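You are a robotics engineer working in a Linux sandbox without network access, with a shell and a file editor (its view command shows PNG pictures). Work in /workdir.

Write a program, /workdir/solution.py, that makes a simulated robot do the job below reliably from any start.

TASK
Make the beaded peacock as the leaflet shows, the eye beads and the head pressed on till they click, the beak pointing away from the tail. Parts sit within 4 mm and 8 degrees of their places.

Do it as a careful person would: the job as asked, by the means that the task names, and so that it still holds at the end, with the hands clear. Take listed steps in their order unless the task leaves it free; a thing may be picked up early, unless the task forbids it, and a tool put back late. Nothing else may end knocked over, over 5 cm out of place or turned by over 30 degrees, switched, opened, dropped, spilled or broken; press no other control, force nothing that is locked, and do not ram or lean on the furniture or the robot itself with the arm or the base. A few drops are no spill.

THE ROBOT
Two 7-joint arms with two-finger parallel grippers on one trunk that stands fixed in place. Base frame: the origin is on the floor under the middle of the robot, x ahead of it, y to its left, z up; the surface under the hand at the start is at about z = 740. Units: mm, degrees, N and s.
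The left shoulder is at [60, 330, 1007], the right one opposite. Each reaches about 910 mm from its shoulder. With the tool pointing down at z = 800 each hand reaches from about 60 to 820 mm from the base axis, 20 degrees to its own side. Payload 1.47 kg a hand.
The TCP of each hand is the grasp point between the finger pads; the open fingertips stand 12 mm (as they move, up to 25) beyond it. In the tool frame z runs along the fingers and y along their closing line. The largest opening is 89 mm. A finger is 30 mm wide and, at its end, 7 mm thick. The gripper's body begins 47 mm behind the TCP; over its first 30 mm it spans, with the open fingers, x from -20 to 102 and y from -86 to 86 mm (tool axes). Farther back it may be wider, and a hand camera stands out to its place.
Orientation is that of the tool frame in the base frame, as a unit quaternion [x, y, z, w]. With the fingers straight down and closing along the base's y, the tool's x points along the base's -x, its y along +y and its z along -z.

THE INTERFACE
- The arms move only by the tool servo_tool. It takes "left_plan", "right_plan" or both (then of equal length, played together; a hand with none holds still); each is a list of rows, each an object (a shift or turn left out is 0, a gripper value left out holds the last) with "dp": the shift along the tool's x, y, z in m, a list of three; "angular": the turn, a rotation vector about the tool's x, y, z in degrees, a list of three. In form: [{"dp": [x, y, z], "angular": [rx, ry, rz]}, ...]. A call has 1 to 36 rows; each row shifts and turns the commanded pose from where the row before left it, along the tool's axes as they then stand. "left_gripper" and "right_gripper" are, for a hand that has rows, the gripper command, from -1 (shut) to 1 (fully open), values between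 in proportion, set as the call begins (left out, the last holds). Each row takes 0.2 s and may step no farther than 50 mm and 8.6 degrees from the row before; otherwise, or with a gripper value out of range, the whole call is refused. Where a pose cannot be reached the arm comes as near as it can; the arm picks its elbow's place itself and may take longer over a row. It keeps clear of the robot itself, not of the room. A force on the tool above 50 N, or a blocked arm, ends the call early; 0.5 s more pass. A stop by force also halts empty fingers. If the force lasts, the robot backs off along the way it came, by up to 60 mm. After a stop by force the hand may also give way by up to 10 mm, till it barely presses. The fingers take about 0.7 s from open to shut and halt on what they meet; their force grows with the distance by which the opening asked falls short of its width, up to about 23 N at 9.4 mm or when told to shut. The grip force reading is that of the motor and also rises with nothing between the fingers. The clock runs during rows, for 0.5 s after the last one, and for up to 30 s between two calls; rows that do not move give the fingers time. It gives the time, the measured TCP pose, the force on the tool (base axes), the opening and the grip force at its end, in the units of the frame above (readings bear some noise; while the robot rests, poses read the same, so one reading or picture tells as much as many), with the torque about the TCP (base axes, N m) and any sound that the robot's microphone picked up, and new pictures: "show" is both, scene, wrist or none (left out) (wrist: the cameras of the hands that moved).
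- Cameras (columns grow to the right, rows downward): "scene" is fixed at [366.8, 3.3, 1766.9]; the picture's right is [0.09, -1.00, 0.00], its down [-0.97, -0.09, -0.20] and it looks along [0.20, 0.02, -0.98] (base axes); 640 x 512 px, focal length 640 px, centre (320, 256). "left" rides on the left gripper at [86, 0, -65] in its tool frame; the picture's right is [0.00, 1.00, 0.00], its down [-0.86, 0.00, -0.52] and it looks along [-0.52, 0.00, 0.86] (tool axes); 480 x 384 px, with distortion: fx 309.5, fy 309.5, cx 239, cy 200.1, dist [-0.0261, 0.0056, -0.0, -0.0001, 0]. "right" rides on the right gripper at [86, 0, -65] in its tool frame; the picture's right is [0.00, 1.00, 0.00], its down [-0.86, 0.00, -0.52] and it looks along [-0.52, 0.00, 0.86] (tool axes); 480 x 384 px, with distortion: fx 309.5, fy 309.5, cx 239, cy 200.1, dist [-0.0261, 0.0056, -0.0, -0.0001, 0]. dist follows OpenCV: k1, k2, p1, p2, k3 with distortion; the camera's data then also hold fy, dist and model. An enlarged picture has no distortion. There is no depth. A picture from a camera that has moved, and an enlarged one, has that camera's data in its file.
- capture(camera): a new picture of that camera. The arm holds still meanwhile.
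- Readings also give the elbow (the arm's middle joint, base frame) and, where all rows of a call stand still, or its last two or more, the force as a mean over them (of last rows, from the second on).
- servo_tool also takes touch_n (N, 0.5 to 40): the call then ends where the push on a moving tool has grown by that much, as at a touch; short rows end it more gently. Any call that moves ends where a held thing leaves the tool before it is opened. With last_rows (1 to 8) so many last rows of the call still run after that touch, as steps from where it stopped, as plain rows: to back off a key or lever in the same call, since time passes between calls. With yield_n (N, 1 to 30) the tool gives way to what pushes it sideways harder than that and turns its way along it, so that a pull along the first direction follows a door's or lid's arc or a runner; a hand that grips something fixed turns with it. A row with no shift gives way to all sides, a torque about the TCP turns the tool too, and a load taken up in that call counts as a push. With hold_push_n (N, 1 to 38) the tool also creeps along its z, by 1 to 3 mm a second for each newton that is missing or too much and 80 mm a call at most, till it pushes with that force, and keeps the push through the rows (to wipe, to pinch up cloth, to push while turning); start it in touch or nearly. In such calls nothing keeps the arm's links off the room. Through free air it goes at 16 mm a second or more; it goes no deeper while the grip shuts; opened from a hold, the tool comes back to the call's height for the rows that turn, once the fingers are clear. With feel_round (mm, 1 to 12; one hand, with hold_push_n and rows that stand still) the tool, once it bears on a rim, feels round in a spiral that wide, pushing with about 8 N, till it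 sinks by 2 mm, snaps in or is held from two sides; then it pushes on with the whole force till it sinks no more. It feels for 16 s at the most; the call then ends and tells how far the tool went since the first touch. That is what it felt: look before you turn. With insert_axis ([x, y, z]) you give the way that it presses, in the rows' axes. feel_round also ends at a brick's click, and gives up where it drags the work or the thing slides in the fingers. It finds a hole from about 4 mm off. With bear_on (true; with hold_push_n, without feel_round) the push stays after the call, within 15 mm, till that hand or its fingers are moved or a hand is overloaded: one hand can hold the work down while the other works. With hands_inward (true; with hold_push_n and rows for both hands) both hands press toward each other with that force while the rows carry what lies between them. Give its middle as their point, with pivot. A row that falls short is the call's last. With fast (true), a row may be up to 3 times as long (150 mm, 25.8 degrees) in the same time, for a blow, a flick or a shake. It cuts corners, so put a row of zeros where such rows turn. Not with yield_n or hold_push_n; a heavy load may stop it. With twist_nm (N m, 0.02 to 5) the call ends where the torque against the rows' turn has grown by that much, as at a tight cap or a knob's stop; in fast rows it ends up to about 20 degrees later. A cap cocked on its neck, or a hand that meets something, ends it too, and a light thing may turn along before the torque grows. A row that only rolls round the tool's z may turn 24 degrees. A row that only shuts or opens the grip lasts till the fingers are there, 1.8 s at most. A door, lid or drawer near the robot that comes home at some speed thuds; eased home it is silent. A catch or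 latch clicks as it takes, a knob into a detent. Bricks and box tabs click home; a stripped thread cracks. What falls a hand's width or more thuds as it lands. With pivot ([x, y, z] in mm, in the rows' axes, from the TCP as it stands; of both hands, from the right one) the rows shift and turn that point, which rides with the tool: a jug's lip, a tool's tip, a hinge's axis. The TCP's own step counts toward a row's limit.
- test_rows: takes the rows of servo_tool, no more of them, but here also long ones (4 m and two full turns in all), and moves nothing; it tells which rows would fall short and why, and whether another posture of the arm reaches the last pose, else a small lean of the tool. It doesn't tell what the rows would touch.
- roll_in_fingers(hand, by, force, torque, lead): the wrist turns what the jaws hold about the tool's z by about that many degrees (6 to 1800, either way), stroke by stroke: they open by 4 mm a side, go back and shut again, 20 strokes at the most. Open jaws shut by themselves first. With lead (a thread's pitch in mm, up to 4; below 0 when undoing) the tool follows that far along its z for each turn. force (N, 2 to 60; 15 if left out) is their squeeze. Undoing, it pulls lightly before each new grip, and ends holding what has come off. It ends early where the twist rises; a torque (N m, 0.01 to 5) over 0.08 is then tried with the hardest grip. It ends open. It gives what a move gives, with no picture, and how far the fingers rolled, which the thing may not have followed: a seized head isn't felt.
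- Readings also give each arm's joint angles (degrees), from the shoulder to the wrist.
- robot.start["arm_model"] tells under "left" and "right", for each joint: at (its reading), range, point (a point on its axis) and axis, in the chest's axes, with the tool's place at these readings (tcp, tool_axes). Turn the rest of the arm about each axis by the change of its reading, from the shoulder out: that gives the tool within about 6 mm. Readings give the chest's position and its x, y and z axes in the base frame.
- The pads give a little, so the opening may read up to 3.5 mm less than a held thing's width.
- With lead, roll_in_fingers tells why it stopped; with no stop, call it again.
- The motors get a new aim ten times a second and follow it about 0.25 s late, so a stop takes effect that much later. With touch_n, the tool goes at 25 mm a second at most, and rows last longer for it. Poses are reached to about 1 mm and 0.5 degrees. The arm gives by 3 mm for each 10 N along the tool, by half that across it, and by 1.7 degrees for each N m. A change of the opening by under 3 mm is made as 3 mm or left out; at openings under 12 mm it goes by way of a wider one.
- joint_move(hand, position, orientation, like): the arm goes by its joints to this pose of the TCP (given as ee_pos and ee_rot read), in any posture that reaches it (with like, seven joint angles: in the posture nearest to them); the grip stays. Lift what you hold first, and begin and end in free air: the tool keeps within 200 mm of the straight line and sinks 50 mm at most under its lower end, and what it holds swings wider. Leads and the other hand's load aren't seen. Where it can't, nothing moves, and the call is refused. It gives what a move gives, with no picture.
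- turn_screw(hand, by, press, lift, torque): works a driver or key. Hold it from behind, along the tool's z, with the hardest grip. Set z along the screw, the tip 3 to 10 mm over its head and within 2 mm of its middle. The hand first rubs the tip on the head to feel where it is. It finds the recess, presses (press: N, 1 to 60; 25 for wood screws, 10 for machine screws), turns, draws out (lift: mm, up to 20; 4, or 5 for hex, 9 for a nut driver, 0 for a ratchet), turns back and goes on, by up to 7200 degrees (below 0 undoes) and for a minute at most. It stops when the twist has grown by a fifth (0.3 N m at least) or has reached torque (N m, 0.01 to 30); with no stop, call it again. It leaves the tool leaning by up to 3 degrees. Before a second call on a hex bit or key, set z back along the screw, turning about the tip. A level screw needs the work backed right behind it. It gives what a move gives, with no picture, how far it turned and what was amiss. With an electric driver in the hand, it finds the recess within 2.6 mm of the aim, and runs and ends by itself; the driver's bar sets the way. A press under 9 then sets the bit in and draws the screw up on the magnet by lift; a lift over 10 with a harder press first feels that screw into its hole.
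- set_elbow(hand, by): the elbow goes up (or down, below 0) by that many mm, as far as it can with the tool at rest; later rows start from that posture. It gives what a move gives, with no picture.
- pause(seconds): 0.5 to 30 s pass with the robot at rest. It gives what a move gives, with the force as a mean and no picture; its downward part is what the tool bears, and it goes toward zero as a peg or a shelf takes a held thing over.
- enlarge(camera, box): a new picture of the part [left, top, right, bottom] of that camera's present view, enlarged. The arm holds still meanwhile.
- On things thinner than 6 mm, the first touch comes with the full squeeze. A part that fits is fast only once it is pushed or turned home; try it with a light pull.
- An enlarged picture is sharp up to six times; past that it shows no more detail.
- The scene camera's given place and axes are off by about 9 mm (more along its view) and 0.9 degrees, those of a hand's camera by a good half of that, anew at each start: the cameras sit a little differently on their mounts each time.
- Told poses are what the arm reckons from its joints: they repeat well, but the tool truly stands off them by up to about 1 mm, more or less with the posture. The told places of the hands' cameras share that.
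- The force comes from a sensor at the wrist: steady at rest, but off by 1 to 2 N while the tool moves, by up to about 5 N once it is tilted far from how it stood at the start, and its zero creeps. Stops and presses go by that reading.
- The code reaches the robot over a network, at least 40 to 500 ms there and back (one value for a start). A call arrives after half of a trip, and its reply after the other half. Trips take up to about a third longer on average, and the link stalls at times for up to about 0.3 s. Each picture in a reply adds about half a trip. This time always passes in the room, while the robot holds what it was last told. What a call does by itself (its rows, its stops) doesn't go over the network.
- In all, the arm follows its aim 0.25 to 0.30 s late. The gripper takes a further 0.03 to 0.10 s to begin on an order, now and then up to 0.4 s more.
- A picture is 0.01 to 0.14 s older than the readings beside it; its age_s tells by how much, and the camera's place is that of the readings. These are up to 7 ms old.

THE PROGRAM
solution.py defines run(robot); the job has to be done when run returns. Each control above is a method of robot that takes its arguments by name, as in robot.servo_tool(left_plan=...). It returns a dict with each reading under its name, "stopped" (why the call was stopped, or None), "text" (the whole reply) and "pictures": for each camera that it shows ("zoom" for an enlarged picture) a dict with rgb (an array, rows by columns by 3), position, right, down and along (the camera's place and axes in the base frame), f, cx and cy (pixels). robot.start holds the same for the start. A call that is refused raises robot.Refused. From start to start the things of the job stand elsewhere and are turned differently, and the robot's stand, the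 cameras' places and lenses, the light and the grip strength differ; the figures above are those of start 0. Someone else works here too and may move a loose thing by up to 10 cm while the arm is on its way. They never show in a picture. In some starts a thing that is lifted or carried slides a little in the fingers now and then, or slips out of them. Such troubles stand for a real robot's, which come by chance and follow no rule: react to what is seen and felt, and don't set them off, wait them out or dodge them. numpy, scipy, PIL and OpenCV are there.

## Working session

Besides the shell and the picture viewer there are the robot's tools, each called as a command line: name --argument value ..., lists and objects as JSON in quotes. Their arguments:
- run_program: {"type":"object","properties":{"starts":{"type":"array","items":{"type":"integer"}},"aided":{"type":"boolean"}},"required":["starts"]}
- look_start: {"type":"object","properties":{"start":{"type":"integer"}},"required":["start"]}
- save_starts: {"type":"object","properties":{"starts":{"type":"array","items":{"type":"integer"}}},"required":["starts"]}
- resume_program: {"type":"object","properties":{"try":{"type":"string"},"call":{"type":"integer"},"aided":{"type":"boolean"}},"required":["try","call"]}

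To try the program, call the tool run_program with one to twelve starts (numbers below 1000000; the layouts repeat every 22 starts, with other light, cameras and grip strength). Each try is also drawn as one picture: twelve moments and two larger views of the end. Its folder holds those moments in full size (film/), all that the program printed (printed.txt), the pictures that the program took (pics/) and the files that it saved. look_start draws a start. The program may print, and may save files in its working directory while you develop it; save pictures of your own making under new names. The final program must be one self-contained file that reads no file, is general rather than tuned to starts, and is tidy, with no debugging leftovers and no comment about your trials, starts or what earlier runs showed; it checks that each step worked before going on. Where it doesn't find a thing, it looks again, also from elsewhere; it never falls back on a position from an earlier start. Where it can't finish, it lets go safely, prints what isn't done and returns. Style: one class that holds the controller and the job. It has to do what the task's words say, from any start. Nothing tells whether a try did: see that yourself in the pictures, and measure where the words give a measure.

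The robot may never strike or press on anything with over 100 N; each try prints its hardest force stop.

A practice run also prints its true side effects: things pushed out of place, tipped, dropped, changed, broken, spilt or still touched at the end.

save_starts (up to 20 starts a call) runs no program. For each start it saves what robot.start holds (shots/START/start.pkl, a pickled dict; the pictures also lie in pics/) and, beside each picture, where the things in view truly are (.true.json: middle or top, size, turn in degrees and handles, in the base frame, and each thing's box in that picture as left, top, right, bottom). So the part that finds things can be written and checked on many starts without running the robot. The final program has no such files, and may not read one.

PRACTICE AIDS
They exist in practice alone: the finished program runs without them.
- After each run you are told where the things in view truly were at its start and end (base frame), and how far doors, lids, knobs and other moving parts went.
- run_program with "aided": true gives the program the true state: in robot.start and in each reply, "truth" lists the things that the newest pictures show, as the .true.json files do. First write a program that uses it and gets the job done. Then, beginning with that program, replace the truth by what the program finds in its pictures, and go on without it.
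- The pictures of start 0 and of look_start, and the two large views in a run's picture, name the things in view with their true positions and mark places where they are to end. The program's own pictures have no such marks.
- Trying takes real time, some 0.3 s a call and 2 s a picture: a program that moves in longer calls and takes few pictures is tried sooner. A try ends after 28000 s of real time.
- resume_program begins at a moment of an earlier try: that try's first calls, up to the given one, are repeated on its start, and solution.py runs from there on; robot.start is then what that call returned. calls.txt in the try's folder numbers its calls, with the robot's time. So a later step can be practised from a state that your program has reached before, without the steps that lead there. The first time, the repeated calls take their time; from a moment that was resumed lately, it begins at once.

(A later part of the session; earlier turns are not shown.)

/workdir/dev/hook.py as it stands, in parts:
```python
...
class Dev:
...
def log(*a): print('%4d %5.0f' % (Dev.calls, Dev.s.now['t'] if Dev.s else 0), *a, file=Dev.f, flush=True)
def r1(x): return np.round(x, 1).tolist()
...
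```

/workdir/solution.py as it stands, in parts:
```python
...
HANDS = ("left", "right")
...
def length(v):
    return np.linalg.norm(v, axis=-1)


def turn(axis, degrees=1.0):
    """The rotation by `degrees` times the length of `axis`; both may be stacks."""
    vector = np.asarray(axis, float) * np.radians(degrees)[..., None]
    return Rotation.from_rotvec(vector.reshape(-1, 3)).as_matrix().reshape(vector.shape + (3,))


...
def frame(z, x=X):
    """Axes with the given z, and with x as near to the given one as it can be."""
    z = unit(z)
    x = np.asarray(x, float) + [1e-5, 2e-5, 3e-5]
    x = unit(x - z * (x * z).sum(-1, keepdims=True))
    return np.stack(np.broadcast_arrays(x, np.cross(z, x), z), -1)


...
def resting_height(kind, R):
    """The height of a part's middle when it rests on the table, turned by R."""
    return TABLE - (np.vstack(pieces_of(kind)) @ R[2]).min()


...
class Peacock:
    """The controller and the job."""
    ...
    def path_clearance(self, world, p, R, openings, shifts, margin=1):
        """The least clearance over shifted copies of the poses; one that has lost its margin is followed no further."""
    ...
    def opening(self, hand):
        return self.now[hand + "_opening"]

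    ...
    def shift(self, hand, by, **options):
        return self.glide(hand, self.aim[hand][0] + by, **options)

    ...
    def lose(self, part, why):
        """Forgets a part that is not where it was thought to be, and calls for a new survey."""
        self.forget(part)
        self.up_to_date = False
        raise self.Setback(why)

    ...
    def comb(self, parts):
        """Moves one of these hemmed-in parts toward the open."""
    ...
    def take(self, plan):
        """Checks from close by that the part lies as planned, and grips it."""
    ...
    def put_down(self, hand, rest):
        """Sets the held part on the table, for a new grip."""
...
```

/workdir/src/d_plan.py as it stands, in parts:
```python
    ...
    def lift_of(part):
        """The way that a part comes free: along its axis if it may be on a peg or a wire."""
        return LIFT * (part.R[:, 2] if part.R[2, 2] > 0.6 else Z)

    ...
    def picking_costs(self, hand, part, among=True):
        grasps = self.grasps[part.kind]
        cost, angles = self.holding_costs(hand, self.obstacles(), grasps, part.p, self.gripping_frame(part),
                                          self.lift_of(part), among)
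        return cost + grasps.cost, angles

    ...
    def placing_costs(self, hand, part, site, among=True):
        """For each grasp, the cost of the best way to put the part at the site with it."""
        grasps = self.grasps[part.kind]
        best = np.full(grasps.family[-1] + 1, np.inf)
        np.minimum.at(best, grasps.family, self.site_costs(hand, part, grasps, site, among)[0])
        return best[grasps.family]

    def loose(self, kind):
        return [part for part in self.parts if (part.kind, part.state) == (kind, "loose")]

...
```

```bash
cd /workdir && cat src/d_plan.py
```

```text
    # ---------------------------------------------------------------- planning

    def holding_costs(self, hand, world, grasps, p, R, way, among=True, margin=1):
        """For each grasp, the cost of bringing a part along `way` to or from (p, R), and the joint angles
        at the far end of that way."""
        at, axes = p + grasps.p @ R.T, R @ grasps.R
        cost, angles = np.full(len(at), np.inf), np.zeros((len(at), 7))
        index = np.flatnonzero((axes[:, 2, 2] < 0.1) & among)
        gap = self.path_clearance(world, at[index], axes[index], grasps.opening[index],
                                  np.linspace(0 * way, way, int(length(way) / 18) + 2), margin)
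        index, gap = index[gap > margin], gap[gap > margin]
        gap = np.minimum(gap, self.path_clearance(world, at[index], axes[index], grasps.opening[index],
                                                  [-d * axes[index, :, 2] for d in (18, 40)], margin))
        index, gap = index[gap > margin], gap[gap > margin]
        if not len(index):
            return cost, angles
        _, first, alike = np.unique(axes[index].round(3).reshape(-1, 9) + 0.0, True, True, axis=0)
        seeds = self.inverse(hand, at[index[first]] + way, axes[index[first]])[0]
        far, far_strain = self.inverse(hand, at[index] + way, axes[index], seeds[alike.ravel()])
        near, near_strain = self.inverse(hand, at[index], axes[index], far)
        parked = self.arms[OTHER[hand]].home
        parked = np.vstack([self.arm_balls(OTHER[hand], parked.q[None])[0], placed(HAND_BALLS, parked.p, parked.R)])
        world = Record(balls=np.vstack([world.balls, parked + [0, 0, 0, 30]]), boxes=world.boxes)
        arm_gap = np.minimum(*(self.ball_clearance(world, self.arm_balls(hand, q)) for q in (far, near)))
        cost[index] = (np.maximum(far_strain, near_strain) + 3 * np.maximum(0, 1 - (gap - 1) / 5) ** 2
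                       + (30 - gap) / 40 + np.maximum(0, angle(axes[index, :, 2], -Z) / 30 - 2)
                       + np.where((arm_gap > 2 * (margin - 1)) & (abs(far - near).max(1) < 50), 0, np.inf))
        for bad_hand, bad_p, bad_R in self.bad_poses:
            if bad_hand == hand:
                apart = length(turn_vector(axes[index] @ bad_R.T)) / 30 + length(at[index] - bad_p) / 60
                cost[index] += 4 * np.exp(-apart ** 2)
        angles[index] = far
        return cost, angles

    @staticmethod
    def lift_of(part):
        """The way that a part comes free: along its axis if it may be on a peg or a wire."""
        return LIFT * (part.R[:, 2] if part.R[2, 2] > 0.6 else Z)

    @staticmethod
    def gripping_frame(part):
        """A part's frame, turned a little about its axis so that some of its grasps come from straight above."""
        roll = angle_about(part.R[:, 2], part.R[:, 0], Z) if part.R[2, 2] < 0.95 else 0
        return part.R @ turn(Z, (roll + ROLL_STEP / 2) % ROLL_STEP - ROLL_STEP / 2)

    def picking_costs(self, hand, part, among=True):
        grasps = self.grasps[part.kind]
        cost, angles = self.holding_costs(hand, self.obstacles(), grasps, part.p, self.gripping_frame(part),
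                                          self.lift_of(part), among)
        return cost + grasps.cost, angles

    def site_costs(self, hand, part, grasps, site, among=True, slack=0):
        """The holding costs at a site, where the fingers may need room while they are shut, too."""
        world = self.obstacles([part])
        if site.room:
            p, R = site.p + grasps.p @ site.R.T, site.R @ grasps.R
            among = among & (self.path_clearance(world, p, R, grasps.width.round(), [0]) > site.room - slack)
        return self.holding_costs(hand, world, grasps, site.p, site.R, site.way, among, 1 - slack)

    def placing_costs(self, hand, part, site, among=True):
        """For each grasp, the cost of the best way to put the part at the site with it."""
        grasps = self.grasps[part.kind]
        best = np.full(grasps.family[-1] + 1, np.inf)
        np.minimum.at(best, grasps.family, self.site_costs(hand, part, grasps, site, among)[0])
        return best[grasps.family]

    def loose(self, kind):
        return [part for part in self.parts if (part.kind, part.state) == (kind, "loose")]

    def part_at(self, kind, slot, state="set"):
        found = [part for part in self.parts if (part.kind, part.state) == (kind, state) and part.slot == slot]
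        return found[0] if found else None

    def site(self, kind, slot):
        """Where a part belongs: its pose, the way that it comes from, and the mouth where it enters."""
        host, (seat, slide, limit) = self.plinth, SEATS[kind]
        if slot is None:
            base, axis = host.p + host.R @ POST, host.R[:, 2]
        elif kind == "quill":
            base, axis = host.p + host.R @ HUB, host.R @ turn(Y, float(HOLE_ANGLES[slot])) @ Z
        else:
            host = self.part_at("quill", slot)
            base, axis = host.p, host.R[:, 2]
        return Record(p=base + seat * axis, R=frame(axis, -self.plinth.R[:, 1]), axis=axis, way=(slide + HOVER) * axis,
                      mouth=base + (seat + slide + FOOT[kind]) * axis, slide=slide, limit=limit, room=2.5)

    def rest_sites(self, part):
        """Ways to set a part down on a free spot of the table that both hands reach, upright ones first.

        The head is stood up in a slanting grip, whose fingers may meet the table just before its foot does."""
        spots = np.array([(x, y, TABLE + 20) for x in range(380, 621, 20) for y in range(-260, 261, 20)], float)
        world = self.obstacles([part])
        room = (length(spots[:, None, :2] - world.balls[:, :2]) - world.balls[:, 3]).min(1)
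        room = np.where(floor_under(spots, world.boxes) > 0, 0, np.minimum(room, 90))
        x, y, _ = spots[np.argmax(room - length(spots - [450, 0, TABLE]) / 8)]
        roll = min(HEAD_ROLLS, key=lambda roll: abs(roll - angle_about(part.R[:, 2], Z, part.R[:, 0])))
        upright = turn(Z, np.arange(0, 360, 60.0))[:{"quill": 0, "head": 6}.get(part.kind, 1)]
        lying = turn(Z, np.arange(0, 360, 45.0)) @ frame(X, Z) @ turn(Z, roll)
        ways = [(R, 5 * (part.kind == "head")) for R in upright] + [(R, 0) for R in lying]
        return [Record(p=np.array([x, y, resting_height(part.kind, R) + gap]), R=R, way=30 * Z, room=0)
                for R, gap in ways]

    def plan(self, parts, slot):
        """The best way on toward a step: one of these parts, a hand, a grasp, and a place to rest the part
        if it needs a new grip. Gives None if there is no way."""
        kind, site = parts[0].kind, self.site(parts[0].kind, slot)
        pairs = sorted(((part, hand) for part in parts for hand in HANDS),
                       key=lambda pair: length(pair[0].p - self.arms[pair[1]].points[0]))
        placing, picks, plans = {}, [], [Record(cost=np.inf)]

        def offer(pick, onward, rest=None):
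            i = np.argmin(pick.costs + onward)
            plans.append(Record(cost=pick.costs[i] + onward[i], part=pick.part, hand=pick.hand, grasp=i,
                                q=pick.angles[i], rest=rest))
            plans.sort(key=lambda plan: plan.cost)

        for part, hand in pairs:
            if hand not in placing:
                placing[hand] = self.placing_costs(hand, part, site) + (kind in CLICKING) * self.grasps[kind].cost
            costs, angles = self.picking_costs(hand, part)
            picks.append(Record(part=part, hand=hand, costs=costs, angles=angles))
            offer(picks[-1], placing[hand])
            if plans[0].cost < 2.5:
                break
        easiest = min(picks, key=lambda pick: pick.costs.min() + (np.inf if pick.part.rests > 4 else 0))
        if plans[0].cost > easiest.costs.min() + 5 and easiest.part.rests <= 4 and easiest.part.state == "loose":
            rests = self.rest_sites(easiest.part)
            picks = [pick for pick in picks if pick.part is easiest.part]
            for rest, onward in zip(rests, self.regrip_costs(picks, rests, placing)):
                for pick in picks:
                    offer(pick, onward[HANDS.index(pick.hand)], rest)
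        return plans[0] if np.isfinite(plans[0].cost) else None

    def regrip_costs(self, picks, rests, placing):
        """By rest, hand and grasp: the cost of resting a part there and of bringing it on to its place,
        with further rests if need be. `placing` holds each hand's costs of going there at once."""
        part, grasps = picks[0].part, self.grasps[picks[0].part.kind]
        pose, taking = (part.p, part.R), []
        for rest in rests:
            part.p, part.R = rest.p, rest.R
            worth_trying = (grasps.cost < 0.5) | (rest.R[2, 2] < 0.5)
            taking.append([self.picking_costs(hand, part, worth_trying)[0] for hand in HANDS])
        part.p, part.R = pose
        possible = np.isfinite(taking).any((0, 1)) | np.isfinite([pick.costs for pick in picks]).any(0)
        possible = np.isin(grasps.family, grasps.family[possible])
        putting = np.array([[self.placing_costs(hand, part, rest, possible) for hand in HANDS] for rest in rests])
        onward = direct = np.array([placing[hand] for hand in HANDS])
        for _ in range(3):
            costs = putting + 3 + (np.array(taking) + onward).min((1, 2), keepdims=True)
            onward = np.minimum(direct, costs.min(0))
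        return costs

    def plan_combing(self, part):
        """A way to move a hemmed-in part toward the open, or None.

        A comb is a stack of tool poses, told from the part's middle, with their costs, the way that the tool
        comes in by and the stroke that it draws. A part that is rolled goes half as far as the tool."""
        others, world = self.obstacles([part]), self.obstacles()
        balls, best = placed(FILLING[part.kind], 0 * part.p, part.R), Record(cost=np.inf)
        combs = [*self.raking_combs(balls), *self.poking_combs(balls), *self.rolling_combs(part, balls)]
        moves = [tuple(comb.draw / (1 + comb.rolls)) for comb in combs]
        gains = {move: self.gain(part, others, np.array(move)) for move in set(moves)}
        for comb, move in zip(combs, moves):
            comb.costs = comb.costs + length(comb.draw) / 30 - gains[move] / 4
        for comb in sorted(combs, key=lambda comb: comb.costs.min()):
            if comb.costs.min() >= best.cost - 1:
                break
            clean = self.clean_strokes(part, comb, others)
            for hand in HANDS if clean.any() else ():
                costs, angles = self.holding_costs(hand, world, comb, part.p, np.eye(3), comb.way, clean)
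                i = np.argmin(costs + comb.costs)
                if costs[i] + comb.costs[i] < best.cost:
                    best = Record(cost=costs[i] + comb.costs[i], part=part, hand=hand, comb=comb, p=part.p + comb.p[i],
                                  R=comb.R[i], q=angles[i])
        return best if np.isfinite(best.cost) else None

    def gain(self, part, others, by):
        """How good a move is for a part, or -inf if it would scrape anything on the way. What counts is room for
        it and for a grasp, no tall thing and no earlier trap near, and coming nearer if it is far away."""
        p, shoulders = part.p + by, np.array([arm.points[0] for arm in self.arms.values()])
        balls = placed(FILLING[part.kind], np.linspace(part.p, p, 12), part.R)
        level, tops = (balls[0, :, 2] - balls[0, :, 3]).min() + 5, others.balls[:, 2] + others.balls[:, 3]
        walls = Record(balls=others.balls[tops > level],
                       boxes=[(at, R, low, high) for at, R, low, high in others.boxes if at[2] + high[2] > level])
        rooms = np.minimum(self.ball_clearance(walls, balls), 30)
        if rooms[1:].min() < min(rooms[0], 2) - 0.7:
            return -np.inf
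        grasps, R = self.grasps[part.kind], self.gripping_frame(part)
        plain = ((R @ grasps.R)[:, 2, 2] < -0.6) & (grasps.cost < 1.5)
        gaps = self.path_clearance(others, p + grasps.p[plain] @ R.T, R @ grasps.R[plain], grasps.opening[plain],
                                   np.outer((0, 0.5, 1), LIFT * Z))
        sky = length((others.balls[tops > TABLE + 45, :3] - p)[:, :2]).min(initial=90)
        trapped = sum(np.exp(-(length(p - trap) / 22) ** 2) for trap in self.traps)
        before, after = (max(length(at - shoulders).min(), EASY_REACH) for at in (part.p, p))
        return rooms[-1] + 25 * (gaps > 2).any() + sky / 4 - 30 * trapped + 2 * (before - after)

    def clean_strokes(self, part, comb, others):
        """Which of a comb's poses meet the part early in the stroke, and nothing else till the tool is out again."""
        p, itself = part.p + comb.p, Record(balls=placed(FILLING[part.kind], part.p, part.R), boxes=others.boxes[-1:])
        before, after = (self.clearance(itself, p + d * unit(comb.draw), comb.R, comb.opening[0]) for d in (0, 12))
        clean = (before > 1) & (after < -1) | comb.rolls
        path = [*np.linspace(0, comb.draw, 8), *(comb.draw + np.outer((0.3, 0.6, 1), comb.way))]
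        clean[clean] = self.path_clearance(others, p[clean], comb.R[clean], comb.opening[clean], path) > 1 + 2 * comb.rolls
        return clean

    @staticmethod
    def raking_combs(balls):
        """Ways to draw a part along between the open fingers, which stay above what hems it in."""
        radius = balls[:, 3].max()
        for flat, lean in product(turn(Z, np.arange(0, 360, 15.0)) @ frame(-Z), (0.0, 30.0, -30.0, 55.0, -55.0)):
            across, R = balls[:, :3] @ flat[:, 1], flat @ turn(Y, lean)
            low, high = (across - balls[:, 3]).min(), (across + balls[:, 3]).max()
            opening = min(high - low, 2 * radius + 45) + 8
            tips = np.array([(low + high) / 2 * flat[:, 1] + along * flat[:, 0] + share * radius * Z
                             for along in (-14, -7, 0, 7, 14) for share in (-0.2, 0.2, 0.4, 0.6)])
            p = tips - R @ (-15.5 * np.sign(R[2, 0].round(3)), 0, fingertip(opening))
            for stroke in (*STROKES, *-STROKES):
                yield Record(p=p, R=np.tile(R, (len(p), 1, 1)), opening=np.full(len(p), opening), rolls=False,
                             costs=tips[:, 2] / 3 + abs(lean) / 20, way=LIFT * Z, draw=stroke * flat[:, 1])

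    @staticmethod
    def poking_combs(balls):
        """Ways to push a part along with the tips of the shut fingers, which lean as they have to."""
        bottom, tips = (balls[:, 2] - balls[:, 3]).min(), corners((-15.5, -7, 0), (15.5, 7, fingertip(0)))[1::2]
        spots = np.array(list(product(range(-58, -7, 7), (0, 6, -6), (bottom + 2.5, 0))))
        for flat, (lean, bearing) in product(turn(Z, np.arange(0, 360, 15.0)), POKES):
            turns = flat @ turn(Z, bearing) @ turn(Y, 180 - lean) @ turn(Z, np.arange(0, 360, 90.0))
            ends = tips @ turns.transpose(0, 2, 1)
            lead = np.exp(ends @ flat[:, 0])[..., None]
            fronts, lows = (lead * ends).sum(1) / lead.sum(1), ends[..., 2].min(1)
            p = (spots @ flat.T - np.c_[fronts[:, :2], lows][:, None]).reshape(-1, 3)
            heights = spots[:, 2] + (fronts[:, 2] - lows)[:, None]
            costs = (2 + lean / 20 + np.maximum(heights, 0) / 3 + abs(spots[:, 1]) / 4).ravel()
            for stroke in STROKES:
                yield Record(p=p, R=np.repeat(turns, len(spots), 0), opening=np.zeros(len(p)), rolls=False,
                             costs=costs, way=-LIFT * turns[0, :, 2], draw=stroke * flat[:, 0])

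    @staticmethod
    def rolling_combs(part, balls):
        """Ways to roll a lying part along under the shut fingertips."""
        tops = balls[:, :3] + balls[:, 3:] * Z
        crown = tops[tops[:, 2] > tops[:, 2].max() - 0.5].mean(0) + (fingertip(0) + 2) * Z
        if abs(part.R[2, 2]) < 0.5 and part.kind != "head":
            for way, lead in product(np.outer((1, -1), unit(np.cross(Z, part.R[:, 2]))), (10, 0)):
                yield Record(p=np.tile(crown - lead * way, (2, 1)), R=frame(-Z, [way, -way]), opening=np.zeros(2),
                             rolls=True, costs=np.full(2, 0 if part.kind == "quill" else 5), way=LIFT * Z,
                             draw=2 * (lead + 11) * way)
```

```bash
cd /workdir && sed -n 1,330p src/g_job.py
```

```text
    # ---------------------------------------------------------------- surveying

    def overview(self, hand, target, offset):
        """A view down on a point of the table, or None if the camera cannot get there.

        The wrist stays on the hand's own side of the camera unless the wall is in its way."""
        world, right = self.surroundings(hand), X if hand == "right" else -X
        for height, sign in ((310, 1), (310, -1), (400, 1), (400, -1)):
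            eye = target + offset + height * Z
            eye[1] = max(eye[1], self.corner[1] + 110)
            R = frame(target - eye, sign * right)[None] @ CAMERA_AXES.T
            p = eye - R @ CAMERA_PLACE
            q, strain = self.inverse(hand, p, R)
            if (np.isfinite(strain[0]) and self.freedom(hand, world, q, p, R)[0] > OPEN_AIR
                    and self.travel(hand, p[0], R[0], q[0])):
                return self.look(hand)
        return None

    def sweep(self, x, lean, reach):
        """Overlapping views along a strip across the table."""
        views = []
        for hand, side in zip(HANDS, (1, -1)):
            self.clear_hands([OTHER[hand]])
            if not self.held[hand] and self.opening(hand) < 80 and self.go_home(hand):
                self.set_opening(hand, 89)
            for k in range(reach - 1, -1, -1):
                target = np.array([x, 30 + side * (70 + 130 * k), TABLE])
                views.append(self.overview(hand, target, (lean * (-1) ** k - 20) * X))
        return [view for view in views if view]

    def circle(self, hands, target, ways, size):
        """Views of a target from about each of the given ways, with each of the hands."""
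        views = []
        for hand in hands:
            self.clear_hands([OTHER[hand]])
            for way in ways:
                if self.bring_camera(hand, target, (270, 320), slopes=(35, 50, 65),
                                     cost_of=lambda eyes: angle(eyes - target, way) / 10 + length(eyes - target) / 200):
                    views.append(self.look(hand, target, size))
        return views

    def calibrate(self, views):
        """Finds how the cameras sit on their mounts, from views of the plinth from all round."""
        ways = turn(Z, np.array([180.0, 60, -60])) @ turn(Y, 38.0) @ Z
        views = views + self.circle(HANDS[::-1], self.plinth.p + 30 * Z, ways, 250)
        self.expect(self.plinth, (10, 10, 0.3), (0.1, 0.1, 8))
        self.fit(views, [self.plinth], (14, 10, 6, 3, 2, 1.5, 1), calibrate=True)
        self.calibrated = self.agreement(self.plinth) > 0.6
        if not self.calibrated:
            self.mounts = {hand: (CAMERA_PLACE, CAMERA_AXES) for hand in HANDS}

    def face_peacock(self, target, size):
        """Two views of a point of the peacock, from the side of its tail that is easier to see."""
        hand = min(HANDS, key=lambda hand: length(self.arms[hand].points[0] - target))
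        front = self.plinth.R[:, 1] * (1 if self.plinth.R[0, 1] < -0.6 else -1)
        return self.circle([hand], target, turn(Z, np.array([-30.0, 30])) @ front + 0.8 * Z, size)

    def follow_plinth(self, p, R):
        """Moves the parts that are set along with the plinth, which stood at (p, R)."""
        twist = self.plinth.R @ R.T
        for part in self.parts:
            if part.state == "set":
                part.p, part.R = self.plinth.p + twist @ (part.p - p), twist @ part.R

    def place_plinth(self, views):
        """Finds the plinth where it was, or else anew; tells whether it did."""
        old = self.plinth
        for guess in ([lambda: Record(kind="plinth", p=old.p, R=old.R)] if self.calibrated else []) + [
                lambda: self.find_plinth(views)]:
            self.plinth = guess()
            if self.plinth and not self.calibrated:
                self.calibrate(views)
            if self.plinth and self.calibrated:
                self.expect(self.plinth, (5, 5, 0.3), (0.1, 0.1, 5))
                self.fit(views, [self.plinth], (8, 5, 3, 2, 1.5))
                if self.agreement(self.plinth) > 0.5:
                    if old:
                        self.follow_plinth(old.p, old.R)
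                    return True
        self.plinth = old
        return False

    def search_seat(self, kind, slot):
        """Looks whether a part is on its wire, or the quill in its hole, if it is missed or seen near there."""
        site = self.site(kind, slot)
        near = [part for part in self.loose(kind) if length(part.p - site.p) < 25]
        if near or kind in self.missing():
            self.forget(*near)
            views = self.face_peacock(site.p, 140)
            part = Record(kind=kind, slot=slot, p=site.p, R=site.R, views=views, rests=0)
            if views and self.find_threaded(part, views) > 0.45:
                part.state = "set" if self.sits_right(part) else "threaded"
                near = [part]
            self.parts += near

    def check_feathers(self, views):
        """Forgets the feathers that these views, and new ones from close by, show to be gone."""
        def gone(feather, views):
            self.fit(views, [feather], (6, 4, 2), without=feather.riders)
            return feather.shown.sum() > 60 and self.agreement(feather) < 0.2

        for slot in [part.slot for part in self.parts if (part.kind, part.state) == ("quill", "set")]:
            feather = self.feather(slot)
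            if gone(feather, views) and gone(self.feather(slot), self.face_peacock(feather.p, 180) or views):
                self.forget(*feather.riders)
                self.up_to_date = False

    def survey(self):
        """Looks over the table afresh, and again from elsewhere and farther out while anything is missing."""
        views, kept = [], [part for part in self.parts if part.state in ("set", "held")]
        for x, lean, reach in ((600, 60, 4), (610, -110, 4), (400, 50, 5), (780, -90, 5)):
            self.clear_hands()
            self.headroom = max([TALLEST] + [part.p[2] + 35 - TABLE for part in kept if part.state == "set"])
            views += self.sweep(x, lean, reach)
            if self.place_plinth(views):
                self.parts = list(kept)
                self.check_feathers(views)
                self.headroom, self.up_to_date, kept = 0, True, list(self.parts)
                self.find_furniture(views)
                self.find_parts(views)
                if self.undone():
                    self.search_seat(*self.undone()[0])
                if not self.missing():
                    break
        if not self.up_to_date:
            raise self.Setback("the plinth is not to be seen")
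        self.headroom = 0

    # ---------------------------------------------------------------- taking and carrying

    def forget(self, *parts):
        self.parts = [part for part in self.parts if not any(part is other for other in parts)]

    def lose(self, part, why):
        """Forgets a part that is not where it was thought to be, and calls for a new survey."""
        self.forget(part)
        self.up_to_date = False
        raise self.Setback(why)

    def check_grip(self, hand):
        part = self.held[hand]
        if part and self.opening(hand) < 0.55 * part.width:
            self.held[hand] = None
            self.lose(part, f"the {part.kind} has left the fingers")

    def reach_for(self, hand, p, R, q, goal):
        """Travels to a pose from which the tool goes on to `goal`, a point that is shunned if this fails."""
        self.clear_hands([OTHER[hand]])
        there = self.travel(hand, p, R, q)
        self.check_grip(hand)
        if not there:
            self.bad_poses.append((hand, goal, R))
            raise self.Setback("the hand did not get there")

    def check_part(self, hand, part):
        """Makes sure from close by that a part is where it was, and measures it anew."""
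        part.views = part.views + [self.look(hand, part.p, 120)]
        (self.refine if part.state == "loose" else self.find_threaded)(part, part.views)
        if part.shown[-1] > 15 and self.agreement(part, -1) < 0.33:
            self.bad_poses.append((hand, part.p, self.pose(hand)[1]))
            self.lose(part, f"the {part.kind} is no longer there")

    def comb(self, parts):
        """Moves one of these hemmed-in parts toward the open."""
        plans = [plan for plan in map(self.plan_combing, parts) if plan]
        if not plans:
            self.lose(parts[0], f"no {parts[0].kind} can be brought to its place")
        plan = min(plans, key=lambda plan: plan.cost)
        hand, part, comb, offset = plan.hand, plan.part, plan.comb, plan.p - plan.part.p
        self.set_opening(hand, comb.opening[0])
        self.reach_for(hand, plan.p + comb.way, plan.R, plan.q, plan.p)
        self.check_part(hand, part)
        self.steer(hand, part.p + offset + comb.way, plan.R)
        if comb.rolls and not self.shift(hand, -comb.way - 8 * Z, step=2, touch_n=3):
            self.shift(hand, comb.draw, step=2, hold_push_n=5)
        elif not comb.rolls and self.shift(hand, -comb.way, step=4, touch_n=4):
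            self.shift(hand, comb.draw, step=2, touch_n=8)
        self.shift(hand, comb.way, step=10)
        self.bad_poses.append((hand, plan.p, plan.R))
        self.traps.append(part.p)
        self.lose(part, f"the {part.kind} had to be moved toward the open")

    def take(self, plan):
        """Checks from close by that the part lies as planned, and grips it."""
        hand, part, grasps, i = plan.hand, plan.part, self.grasps[plan.part.kind], plan.grasp
        opening, planned = grasps.opening[i], self.gripping_frame(part)
        p, R = part.p + planned @ grasps.p[i], planned @ grasps.R[i]
        above = p + self.lift_of(part)
        wide = self.clearance(self.obstacles(), above[None], R[None], 55)[0] > 12
        self.glide(hand, self.aim[hand][0], opening=55 if wide else opening)
        self.reach_for(hand, above, R, plan.q, p)
        self.check_part(hand, part)
        found, way = frame(part.R[:, 2], planned[:, 0]), self.lift_of(part)
        one = Record(p=grasps.p[[i]] + 0.5 * found[2], R=grasps.R[[i]], opening=grasps.opening[[i]] - 1)
        cost = self.holding_costs(hand, self.obstacles([part]), one, part.p, found, way)[0]
        turned = length(turn_vector((part.R if part.kind == "head" else found) @ planned.T))
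        if turned > 22 or not np.isfinite(cost[0]):
            self.bad_poses.append((hand, p, R))
            raise self.Setback(f"the {part.kind} needs another grasp")
        p, R = part.p + found @ grasps.p[i], found @ grasps.R[i]
        self.glide(hand, p + 0.9 * way, R, opening=opening)
        if abs(self.opening(hand) - opening) > 4:
            self.set_opening(hand, opening)
        self.steer(hand, p, R, step=5, touch_n=5)
        if length(self.pose(hand)[0] - p) < 3:
            self.set_opening(hand, 0)
        at, axes = self.pose(hand)
        if not -4 < self.opening(hand) - grasps.width[i] < 2.5 or self.opening(hand) < 2:
            self.set_opening(hand, opening)
            self.shift(hand, way, step=15)
            self.bad_poses.append((hand, p, R))
            self.lose(part, f"the fingers did not close on the {part.kind}")
        part.grip = (part.p - at) @ axes * [1, 0, 1], R.T @ part.R
        part.state, part.width, part.opening, self.held[hand] = "held", grasps.width[i], opening, part
        part.pinch, part.tries = part.grip[0] + part.grip[1][:, 2] * grasps.height[i], 0

    def placings(self, hand, site):
        """The tool's poses that put the held part at a site, as it is turned about its axis: (costs, p, R, q)."""
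        part = self.held[hand]
        R = turn(Z, np.arange(0, 1 if part.kind == "head" else 360, 7.5)) @ part.grip[1].T
        ways = Record(p=-R @ part.grip[0], R=R, opening=np.full(len(R), part.opening),
                      width=np.full(len(R), part.width))
        cost, q = self.site_costs(hand, part, ways, site, slack=2.5)
        return cost, site.p + ways.p @ site.R.T, site.R @ R, q

    def carry(self, hand, site):
        """Brings the held part to the start of its way into a site."""
        cost, p, R, q = self.placings(hand, site)
        best = np.argmin(cost)
        if not np.isfinite(cost[best]):
            self.held[hand].tries += GRIP_TRIES
            raise self.Setback("the part cannot be placed in this grip")
        self.reach_for(hand, p[best] + site.way, R[best], q[best], p[best])

    def release(self, hand, state):
        """Opens the fingers and gives the part that they held."""
        part = self.held[hand]
        part.p, part.R = self.carried(hand)
        self.set_opening(hand, part.opening)
        part.state, part.views, part.rests, self.held[hand] = state, [], part.rests + 1, None
        return part

    def draw_back(self, hand):
        self.shift(hand, -40 * self.pose(hand)[1][:, 2], step=12)

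    def put_down(self, hand, rest):
        """Sets the held part on the table, for a new grip."""
        self.carry(hand, rest)
        self.shift(hand, -rest.way + 8 * Z, step=10)
        self.shift(hand, -17 * Z, step=2, touch_n=3)
        self.check_grip(hand)
        part = self.release(hand, "loose")
        self.draw_back(hand)
        part.p[2] = resting_height(part.kind, part.R)
        self.check_part(hand, part)

    def free_hand(self, hand):
        """Sets down what the hand holds: in a way that it rests, or else as it comes, with the fingers down."""
        for rest in self.rest_sites(self.held[hand]):
            if np.isfinite(self.placings(hand, rest)[0].min()):
                return self.put_down(hand, rest)
        p, turns = rest.p * [1, 1, 0] + (TABLE + 120) * Z, turn(Z, np.arange(0, 360, 45.0)) @ frame(-Z)
        q, strain = self.inverse(hand, np.tile(p, (len(turns), 1)), turns)
        self.clear_hands([OTHER[hand]])
        self.travel(hand, p, turns[strain.argmin()], q[strain.argmin()])
        self.shift(hand, (TABLE - self.pose(hand)[0][2]) * Z, step=3, touch_n=3)
        self.shift(hand, 2 * Z)
        self.held[hand].opening = 65
        part = self.release(hand, "loose")
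        self.draw_back(hand)
        self.lose(part, f"the {part.kind} was set down as it came")

    # ---------------------------------------------------------------- fitting the parts

    def feather(self, slot):
        """A quill with its beads as one thing, expected upright in its hole."""
        riders = [part for part in self.parts if part.state == "set" and part.slot == slot]
        riders.sort(key=lambda part: ALONG[part.kind])
        seat = self.site("quill", slot)
        feather = Record(kind=" ".join(part.kind for part in riders), p=seat.p, R=seat.R, riders=riders)
        self.expect(feather, (0.7, 0.7, 0.5), (1.5, 1.5, 0.1), seat.p - 40 * seat.R[:, 2], seat.R)
        return feather

    @staticmethod
    def lean_with(feather):
        """Moves a feather's parts to where it is."""
        for part in feather.riders:
            part.p, part.R = feather.p + ALONG[part.kind] * feather.R[:, 2], feather.R

    def watch(self, hand, site, host, views):
        """Brings the other hand's camera to where it tells the most about how the held part stands to its site."""
        p, R = self.pose(hand)
        tools, turns = np.array([p, p - site.way, p - site.way - 40 * R[:, 2]]), np.tile(R, (3, 1, 1))
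        arm = self.arm_balls(hand, self.inverse(hand, tools, turns, self.joints(hand))[0])
        part, world = self.held[hand], self.obstacles()
        balls = [world.balls[world.balls[:, 3] > 1], arm[0] - [0, 0, 0, 10], placed(FILLING[part.kind], part.p, part.R)]
        world = Record(balls=np.vstack(balls), boxes=world.boxes + hand_blocks(p, R, self.opening(hand)))

        def knowledge(eye):
            view, doubt = Record(eye=eye, axes=frame(site.mouth - eye), f=700.0, centre=np.zeros(2)), 0.04 * np.eye(3)
            for thing, known in ((part, 0.6), (host, 0.1)):
                points, normals, _ = outline(view, thing)
                ways = normals[(length(points - site.mouth) < 55) & ~hidden(eye, points, world)] @ view.axes[:, :2].T
                doubt = doubt + np.linalg.inv(0.5 * ways.T @ ways + known * np.eye(3))
            return site.R.T @ np.linalg.inv(doubt) @ site.R

        def cost_of(eyes):
            known = np.diag([0.1, 0.1, 1]) + sum(knowledge(view.eye) for view in views)
            doubt = np.linalg.inv([known + knowledge(eye) for eye in eyes[:len(eyes) // 3]] * 3)
            apart = np.min([angle(eyes - site.mouth, view.eye - site.mouth) for view in views], 0)
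            return (5 * np.sqrt(doubt[:, 0, 0] + doubt[:, 1, 1]) + length(eyes - site.mouth) / 200
                    + np.where(apart < 18, np.inf, 0))

        return self.bring_camera(OTHER[hand], site.mouth + 5 * site.axis, (250, 320, 400), cost_of,
                                 keep_clear=[*arm, *placed(HAND_BALLS, tools, turns)])

    def sight_in(self, hand, slot):
        """Measures the held part and the thing that takes it in the same pictures, from several sides."""
        part, (p, R), watcher = self.held[hand], self.pose(hand), OTHER[hand]
        site, body = self.site(part.kind, slot), self.part_at("body", None)
        target = site.mouth + 5 * site.axis
        views, (part.p, part.R) = [self.look(hand, target, 130)], self.carried(hand)
        self.plinth.kind = "plinth body" if body else "plinth"
        host = self.plinth if slot is None or part.kind == "quill" else self.feather(slot)

        def measure(pose, shift, twist):
            part.p, part.R = pose
            stand = self.plinth.p, self.plinth.R
            self.expect(part, shift, twist, p + R @ part.pinch, R)
```

```bash
cd /workdir && cat src/b_init.py | sed -n 1,60p; grep -n "def obstacles" -A42 src/*.py | cut -c1-170
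```

```text
class Peacock:
    """The controller and the job."""

    class Setback(Exception):
        """A step did not work out and has to be tried afresh."""

    def __init__(self, robot):
        self.robot, self.now = robot, robot.start
        self.arms = {hand: self.read_arm(hand) for hand in HANDS}
        for hand, y in zip(HANDS, (420, -360)):
            p, R = np.array([430.0, y, 1030]), frame(X - 2 * Z, X)
            self.arms[hand].home = Record(p=p, R=R, q=self.inverse(hand, p[None], R[None])[0][0])
        self.aim = {hand: self.pose(hand) for hand in HANDS}
        self.mounts = {hand: (CAMERA_PLACE, CAMERA_AXES) for hand in HANDS}
        self.held = {hand: None for hand in HANDS}
        self.grasps = {kind: grasp_table(kind) for kind in PROFILES}
        self.greys, self.heard, self.clicked = {}, "", set()
        self.bad_poses, self.traps = [], []
        self.calibrated, self.up_to_date, self.headroom = False, False, TALLEST
        self.parts, self.boards, self.plinth, self.leaflet = [], [], None, None
        self.leaning = None
        self.corner, self.cloth = NEAREST_CORNER, np.zeros((0, 4))

    def read_arm(self, hand):
        """The arm's geometry in the base frame, with joint ranges that leave some room."""
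        model = self.now["arm_model"][hand]
        origin, chest = np.array(self.now["chest position"]), np.array(self.now["chest axes"])
        low, high = np.array(model["range"]).T
        tool = np.array(model["tool_axes"]) @ chest
        return Record(at=np.array(model["at"]), points=origin + np.array(model["point"]) @ chest,
                      axes=unit(np.array(model["axis"]) @ chest), tcp=origin + np.array(model["tcp"]) @ chest,
                      tool=frame(tool[2], tool[0]),
                      low=np.maximum(low + 4, [-120, -100, -150, 38, -155, -80, -180]),
                      high=np.minimum(high - 4, [120, 110, 150, 170, 155, 120, 180]))
src/c_arm.py:74:    def obstacles(self, without=()):
src/c_arm.py-75-        """The room and everything on the table, as balls and as boxes (p, R, low corner, high corner)."""
src/c_arm.py-76-        balls = [placed(FILLING[part.kind], part.p, part.R) for part in self.parts
src/c_arm.py-77-                 if part.state != "held" and not any(part is other for other in without)]
src/c_arm.py-78-        blocks = []
src/c_arm.py-79-        for board in self.boards:
src/c_arm.py-80-            model = BOARDS[board.kind]
src/c_arm.py-81-            plate = np.r_[-model.half, 0], np.r_[model.half, BOARD_HEIGHT]
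src/c_arm.py-82-            blocks += [(board.p, board.R, *block) for block in [plate] + model.blocks]
src/c_arm.py-83-            balls.append(placed(np.array([(*peg, z, 2.5) for peg in model.pegs for z in (11, 15)]), board.p, board.R))
src/c_arm.py-84-        if self.plinth:
src/c_arm.py-85-            blocks.append((self.plinth.p, self.plinth.R, SLAB * [-1, -1, 0], SLAB))
src/c_arm.py-86-            balls.append(placed(PLINTH_BALLS, self.plinth.p, self.plinth.R))
src/c_arm.py-87-        for p, R, low, high in blocks:
src/c_arm.py-88-            top = corners(low, high)[[1, 3, 7, 5, 1]]
src/c_arm.py-89-            balls.append(placed(np.vstack([string(a, b, 0, 6) for a, b in zip(top, top[1:])]), p, R))
src/c_arm.py-90-        far = np.full(3, 3e3)
src/c_arm.py-91-        blocks += [(self.corner, np.eye(3), low, high)
src/c_arm.py-92-                   for low, high in ((-far, far * (1 - Z)), (-far, far * (1 - Y)), (far * (X - 1), far))]
src/c_arm.py-93-        if self.leaflet:
src/c_arm.py-94-            blocks.append((self.leaflet.p, self.leaflet.R @ turn(Y, LEAFLET_LEAN), *LEAFLET_ROOM))
src/c_arm.py-95-        if self.headroom:
src/c_arm.py-96-            blocks.append((TABLE * Z, np.eye(3), np.array([400.0, -520, 0]), np.array([1100.0, 560, self.headroom])))
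src/c_arm.py-97-        return Record(balls=np.vstack(balls + [self.cloth]), boxes=blocks)
src/c_arm.py-98-
src/c_arm.py-99-    def ball_clearance(self, world, balls):
src/c_arm.py-100-        """The least gap between each set of a stack of balls and the world."""
src/c_arm.py-101-        if len(balls) > BATCH:
src/c_arm.py-102-            return np.concatenate([self.ball_clearance(world, balls[batch]) for batch in batches(balls)])
src/c_arm.py-103-        centres, radii = balls[..., :3], balls[..., 3]
src/c_arm.py-104-        gap = np.min([box_gap((centres - p) @ R, low, high) for p, R, low, high in world.boxes], 0)
src/c_arm.py-105-        flat = centres.reshape(-1, 3)
src/c_arm.py-106-        near = world.balls[box_gap(world.balls[:, :3], flat.min(0), flat.max(0)) < radii.max() + world.balls[:, 3] + 40]
src/c_arm.py-107-        if len(near):
src/c_arm.py-108-            squares = (flat ** 2).sum(1)[:, None] + (near[:, :3] ** 2).sum(1) - 2 * flat @ near[:, :3].T
src/c_arm.py-109-            gap = np.minimum(gap, (np.sqrt(np.maximum(squares, 0)) - near[:, 3]).min(1).reshape(gap.shape))
src/c_arm.py-110-        return (gap - radii).min(-1)
src/c_arm.py-111-
src/c_arm.py-112-    def clearance(self, world, p, R, opening):
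src/c_arm.py-113-        """The least gap between the gripper and the world, at a stack of poses."""
src/c_arm.py-114-        if len(p) > BATCH:
src/c_arm.py-115-            return np.concatenate([self.clearance(world, p[batch], R[batch], opening) for batch in batches(p)])
src/c_arm.py-116-        points = np.vstack([corners(low, high) for low, high in hand_boxes(opening)])
```

```bash
cd /workdir && cat src/e_move.py
```

```text
    # ---------------------------------------------------------------- motion

    def pose(self, hand):
        return np.array(self.now[hand + "_ee_pos"], float), Rotation.from_quat(self.now[hand + "_ee_rot"]).as_matrix()

    def joints(self, hand):
        return np.array(self.now[hand + "_joint angles"], float)

    def opening(self, hand):
        return self.now[hand + "_opening"]

    def force(self, hand):
        return np.array(self.now[hand + "_wrist_force"], float)

    def note(self, hand, reply, p, R):
        """Takes in a reply. Rows count from the commanded pose, which a stop or a shortfall resets."""
        self.now = reply
        self.heard += str(reply.get("heard") or "")
        at, axes = self.pose(hand)
        slack = 2.5 + 0.4 * length(self.force(hand))
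        kept = not reply["stopped"] and length(at - p) < slack and length(turn_vector(axes @ R.T)) < slack / 2
        self.aim[hand] = (p, R) if kept else (at, axes)
        return kept

    def follow(self, hand, points, turns, opening=None, **options):
        """Moves the tool through a row of poses; tells whether it got to the last."""
        start, axes = self.aim[hand]
        before = np.vstack([axes[None], turns[:-1]]).transpose(0, 2, 1)
        shifts, swings = apply(before, np.diff(points, axis=0, prepend=[start])) / 1000, turn_vector(before @ turns)
        options[hand + "_plan"] = [{"dp": dp.tolist(), "angular": swing.tolist()} for dp, swing in zip(shifts, swings)]
        if opening is not None:
            options[hand + "_gripper"] = float(np.clip(opening / 44.5 - 1, -1, 1))
        try:
            return self.note(hand, self.robot.servo_tool(**options), points[-1], turns[-1])
        except self.robot.Refused:
            return False

    def glide(self, hand, p, R=None, step=40.0, **options):
        """Moves the tool in a straight line, by about `step` a row."""
        start, axes = self.aim[hand]
        swing = turn_vector(axes.T @ (axes if R is None else R))
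        count = int(np.clip(np.ceil(max(length(p - start) / step, length(swing) / 7)), 1, 36))
        shares = np.arange(1, count + 1)[:, None] / count
        return self.follow(hand, start + shares * (p - start), axes @ turn(shares * swing), **options)

    def shift(self, hand, by, **options):
        return self.glide(hand, self.aim[hand][0] + by, **options)

    def steer(self, hand, p, R, **options):
        """Glides so that the measured pose, not the commanded one, ends at (p, R)."""
        (at, axes), (aim, aim_axes) = self.pose(hand), self.aim[hand]
        return self.glide(hand, aim + p - at, R @ axes.T @ aim_axes, **options)

    def set_opening(self, hand, opening):
        """Opens or shuts the fingers and waits till they stand."""
        for _ in range(4):
            before = self.opening(hand)
            self.follow(hand, *(np.array([value] * 4) for value in self.aim[hand]), opening=opening)
            if (abs(self.opening(hand) - opening) < 2 or abs(self.opening(hand) - before) < 1
                    or self.now[hand + "_gripper_force"] > 15):
                break

    def surroundings(self, hand):
        """The obstacles for a moving arm, the other arm and its load among them."""
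        world, other = self.obstacles(), OTHER[hand]
        balls = [world.balls, self.arm_balls(other, self.joints(other)[None])[0], placed(HAND_BALLS, *self.pose(other))]
        if self.held[other]:
            balls.append(placed(FILLING[self.held[other].kind], *self.carried(other)))
        world.balls = np.vstack(balls)
        return world

    def carried(self, hand):
        """The pose of the part in a hand."""
        (p, R), (offset, axes) = self.pose(hand), self.held[hand].grip
        return p + R @ offset, R @ axes

    def freedom(self, hand, world, q, p, R):
        """The least gap between the world and the arm, its gripper and its load, along a path."""
        gap = np.minimum(self.clearance(world, p, R, self.opening(hand)),
                         self.ball_clearance(world, self.arm_balls(hand, q)) + 15)
        load = self.held[hand]
        if load:
            gap = np.minimum(gap, self.ball_clearance(world, placed(placed(FILLING[load.kind], *load.grip), p, R)))
        return gap

    def exits(self, hand, world, q, p, R):
        """Points in the open that the tool reaches from p in a free, straight line."""
        inward = unit((self.arms[hand].points[0] - p) * [1, 1, 0])
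        ways = [Z, -R[:, 2], unit(Z + 0.7 * inward), unit(Z - R[:, 2])]
        if self.held[hand]:
            ways.append(R @ self.held[hand].grip[1][:, 2])
        distances = np.r_[0:40:8, 40:200:20]
        found = {}
        for way in ways:
            points, axes = p + np.outer(distances, way), np.tile(R, (len(distances), 1, 1))
            angles, strain = self.inverse(hand, points, axes, q)
            gap = self.freedom(hand, world, angles, points, axes)
            free = np.cumprod((gap > min(gap[0] - 0.5, 4)) & (np.isfinite(strain) | (distances == 0)))
            clear = np.flatnonzero(free & (gap > OPEN_AIR))
            for i in clear[[0, len(clear) // 3, -1]] if len(clear) else []:
                found[tuple(points[i].round())] = Record(distance=distances[i], p=points[i], q=angles[i])
        return list(found.values())

    def swing_is_free(self, hand, world, start, end):
        """Whether the straight way between two postures stays in the open, or at least makes for it."""
        q = np.linspace(start, end, int(abs(end - start).max() / 3) + 8)
        p, R = self.forward(hand, q)[:2]
        gap = self.freedom(hand, world, q, p, R)
        return (gap > np.minimum(OPEN_AIR - 6, gap[0] - 1 + 0.2 * length(p - p[0]))).all()

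    def detours(self, hand, start, end):
        """Postures to go by on the way between two others: home, and places above and short of the straight way."""
        q = start + np.repeat([0.5, 0.25, 0.75, 0, 1], 6)[:, None] * (end - start)
        p, R = self.forward(hand, q)[:2]
        inward = unit((self.arms[hand].points[0] - p) * [1, 1, 0])
        up, back = np.tile([(70, 0), (70, 80), (0, 120), (150, 0), (150, 120), (80, 200)], (5, 1)).T[..., None]
        q, strain = self.inverse(hand, p + up * Z + back * inward, R, q)
        return [*q[np.isfinite(strain)], self.arms[hand].home.q]

    def swing(self, hand, q):
        """Goes straight by the joints to a posture, in stages so short that the arm keeps to that way."""
        start = self.joints(hand)
        stages = np.linspace(start, q, int(abs(q - start).max() / 70) + 2)
        for last, stage in zip(stages, stages[1:]):
            p, R = self.forward(hand, np.linspace(last, stage, 37)[1:])[:2]
            try:
                reply = self.robot.joint_move(hand=hand, position=p[-1].tolist(), like=stage.tolist(),
                                              orientation=Rotation.from_matrix(R[-1]).as_quat().tolist())
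                there = self.note(hand, reply, p[-1], R[-1])
            except self.robot.Refused:
                there = self.follow(hand, p, R)
            if not there:
                return False
        return True

    def travel(self, hand, p, R, q):
        """Brings the tool to a pose: straight out into the open, across by the joints, and straight in."""
        world, here = self.surroundings(hand), self.joints(hand)
        outs = self.exits(hand, world, here, *self.aim[hand]) or [Record(distance=0, q=here)]
        pairs = sorted(((out, into) for out in outs for into in self.exits(hand, world, q, p, R)),
                       key=lambda pair: pair[0].distance + pair[1].distance)
        routes = [(out, [], into) for out, into in pairs[:40]]
        routes += [(out, [via], into) for out, into in pairs[::max(1, len(pairs) // 3)]
                   for via in self.detours(hand, out.q, into.q)]
        for out, vias, into in routes:
            stops = [out.q, *vias, into.q]
            if all(self.swing_is_free(hand, world, a, b) for a, b in zip(stops, stops[1:])):
                return ((not out.distance or self.glide(hand, out.p))
                        and all(self.swing(hand, stop) for stop in stops[1:])
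                        and (not into.distance or self.glide(hand, p, R, step=5, touch_n=8)))
        return False

    def go_home(self, hand):
        home = self.arms[hand].home
        return length(self.pose(hand)[0] - home.p) < 5 or self.travel(hand, home.p, home.R, home.q)

    def clear_hands(self, hands=HANDS):
        """Brings hands home. Where one is hemmed in, the other gives way, and then it feels its way up."""
        for attempt in range(4):
            stuck = [hand for hand in hands if not self.go_home(hand)]
            if not stuck:
                return
            self.go_home(OTHER[stuck[0]])
            if attempt:
                self.shift(stuck[0], 30 * Z - 15 * self.pose(stuck[0])[1][:, 2], step=5, touch_n=6)

    # ---------------------------------------------------------------- placing the cameras

    def camera(self, hand, p, R):
        """The place and axes (right, down, along) of a hand's camera at a tool pose."""
        place, axes = self.mounts[hand]
        return p + R @ place, R @ axes

    def bring_camera(self, hand, target, distances, cost_of, slopes=(20, 35, 50, 65, 80), keep_clear=()):
        """Points the hand's camera at the target from the free place whose `cost_of` is least."""
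        ways = np.array([turn(Z, float(a)) @ turn(Y, 90.0 - slope) @ Z for slope in slopes
                         for a in range(0, 360, 15 if slope < 60 else 30)])
        eyes = np.vstack([target + d * ways for d in distances])
        cost = cost_of(eyes) + np.where(length(eyes - self.arms[hand].points[0]) < 860, 0, np.inf)
        order = np.argsort(cost)[:np.isfinite(cost).sum()]
        world, rolls = self.surroundings(hand), np.arange(0, 360, 45.0)
        world.balls = np.vstack([world.balls, *keep_clear])
        place, axes = self.mounts[hand]
        options = []
        for first in range(0, len(order), 60):
            batch = order[first:first + 60]
            if len(options) > 8 and cost[batch[0]] > min(option[0] for option in options) - 0.7:
                break
            R = (frame(target - eyes[batch], Y)[:, None] @ turn(Z, rolls) @ turn(X, -4.0) @ axes.T).reshape(-1, 3, 3)
            p, price = np.repeat(eyes[batch], len(rolls), 0) - R @ place, np.repeat(cost[batch], len(rolls))
            keep = (R[:, 2, 2] < 0.1) & (self.ball_clearance(world, placed(HAND_BALLS, p, R)) > 0)
            if keep.any():
                p, R, price = p[keep], R[keep], price[keep]
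                q, strain = self.inverse(hand, p, R)
                price += strain + abs(q - self.joints(hand)).max(1) / 150
                free = np.isfinite(price) & (self.freedom(hand, world, q, p, R) > OPEN_AIR + 3)
                options += zip(price[free], p[free], R[free], q[free])
        options.sort(key=lambda option: option[0])
        return any(self.travel(hand, *option[1:]) for option in options[:18:3])
```

```bash
cd /workdir && python3 - <<'E'
import re
p='src/d_plan.py'; s=open(p).read()
s=s.replace('''        """How good a move is for a part, or -inf if it would scrape anything on the way. What counts is room for
        it and for a grasp, no tall thing and no earlier trap near, and coming nearer if it is far away."""''','''        """How good a move is for a part, or -inf if it stands on a peg or would scrape anything. What counts is
        room for it and for a grasp, no tall thing and no earlier trap near, and coming nearer if it is far away."""''')
s=s.replace("        if rooms[1:].min() < min(rooms[0], 2) - 0.7:\n","        if rooms[1:].min() < min(rooms[0], 2) - 0.7 or (rooms[0] < -4 and part.R[2, 2] > 0.9):\n")
s=s.replace('''        clean[clean] = self.path_clearance(others, p[clean], comb.R[clean], comb.opening[clean], path) > 1 + 2 * comb.rolls
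''','''        gaps = self.path_clearance(others, p[clean], comb.R[clean], comb.opening[clean], path)
        clean[clean] = gaps > 1 + 2 * comb.rolls
''')
open(p,'w').write(s)
E
awk 'length>120' src/*.py
cat > dev/poke_test.py <<'E'

_advance = Peacock.advance
Dev.phase = 0
TRAP = np.array([697.0, -48.0, 753.5])
def advance(s, kind, slot):
    if kind == 'eye' and not any(s.held.values()) and s.loose('eye'):
        part = s.loose('eye')[0]
        if Dev.phase == 0:
            Dev.phase = 1
            s.lose(part, 'test survey')
        if Dev.phase == 1:
            Dev.phase = 2
            lying = turn(Z, np.arange(0, 360, 45.0)) @ frame(X, Z)
            best = None
            for hand in HANDS:
                c, q = s.picking_costs(hand, part)
                for R in lying:
                    rest = Record(p=np.array([715, -125, resting_height('eye', R)]), R=R, way=30 * Z, room=0)
                    t = c + s.placing_costs(hand, part, rest); i = np.argmin(t)
                    if best is None or t[i] < best.cost: best = Record(cost=t[i], part=part, hand=hand, grasp=i, q=q[i], rest=rest)
            log('TEST put', best.cost, best.hand)
            s.take(best); s.shift(best.hand, s.lift_of(part), step=12); s.put_down(best.hand, best.rest)
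            return
        if Dev.phase in (2, 3, 4) and length((part.p - TRAP)[:2]) > 16:
            Dev.phase += 1
            gain = s.gain
            s.gain = lambda part, others, by: -np.inf if not np.isfinite(gain(part, others, by)) else -length((part.p + by - TRAP)[:2])
            s.raking_combs = lambda *a: []; s.rolling_combs = lambda *a: []
            Dev.trace = lambda h, r, k: log('   ', r1(r[h + '_ee_pos']), r1(r[h + '_wrist_force']), r['stopped'])
            try: s.comb([part])
            finally: del s.gain, s.raking_combs, s.rolling_combs; Dev.trace = None; s.traps = []
        Dev.phase = 9
    return _advance(s, kind, slot)
Peacock.advance = advance
E
cat dev/hook.py dev/poke_test.py > /tmp/hook_poke.py && ./build.sh /tmp/hook_poke.py && python3 -c "import ast;ast.parse(open('solution.py').read())" && tail -3 solution.py
```

```text
        Dev.phase = 9
    return _advance(s, kind, slot)
Peacock.advance = advance
```

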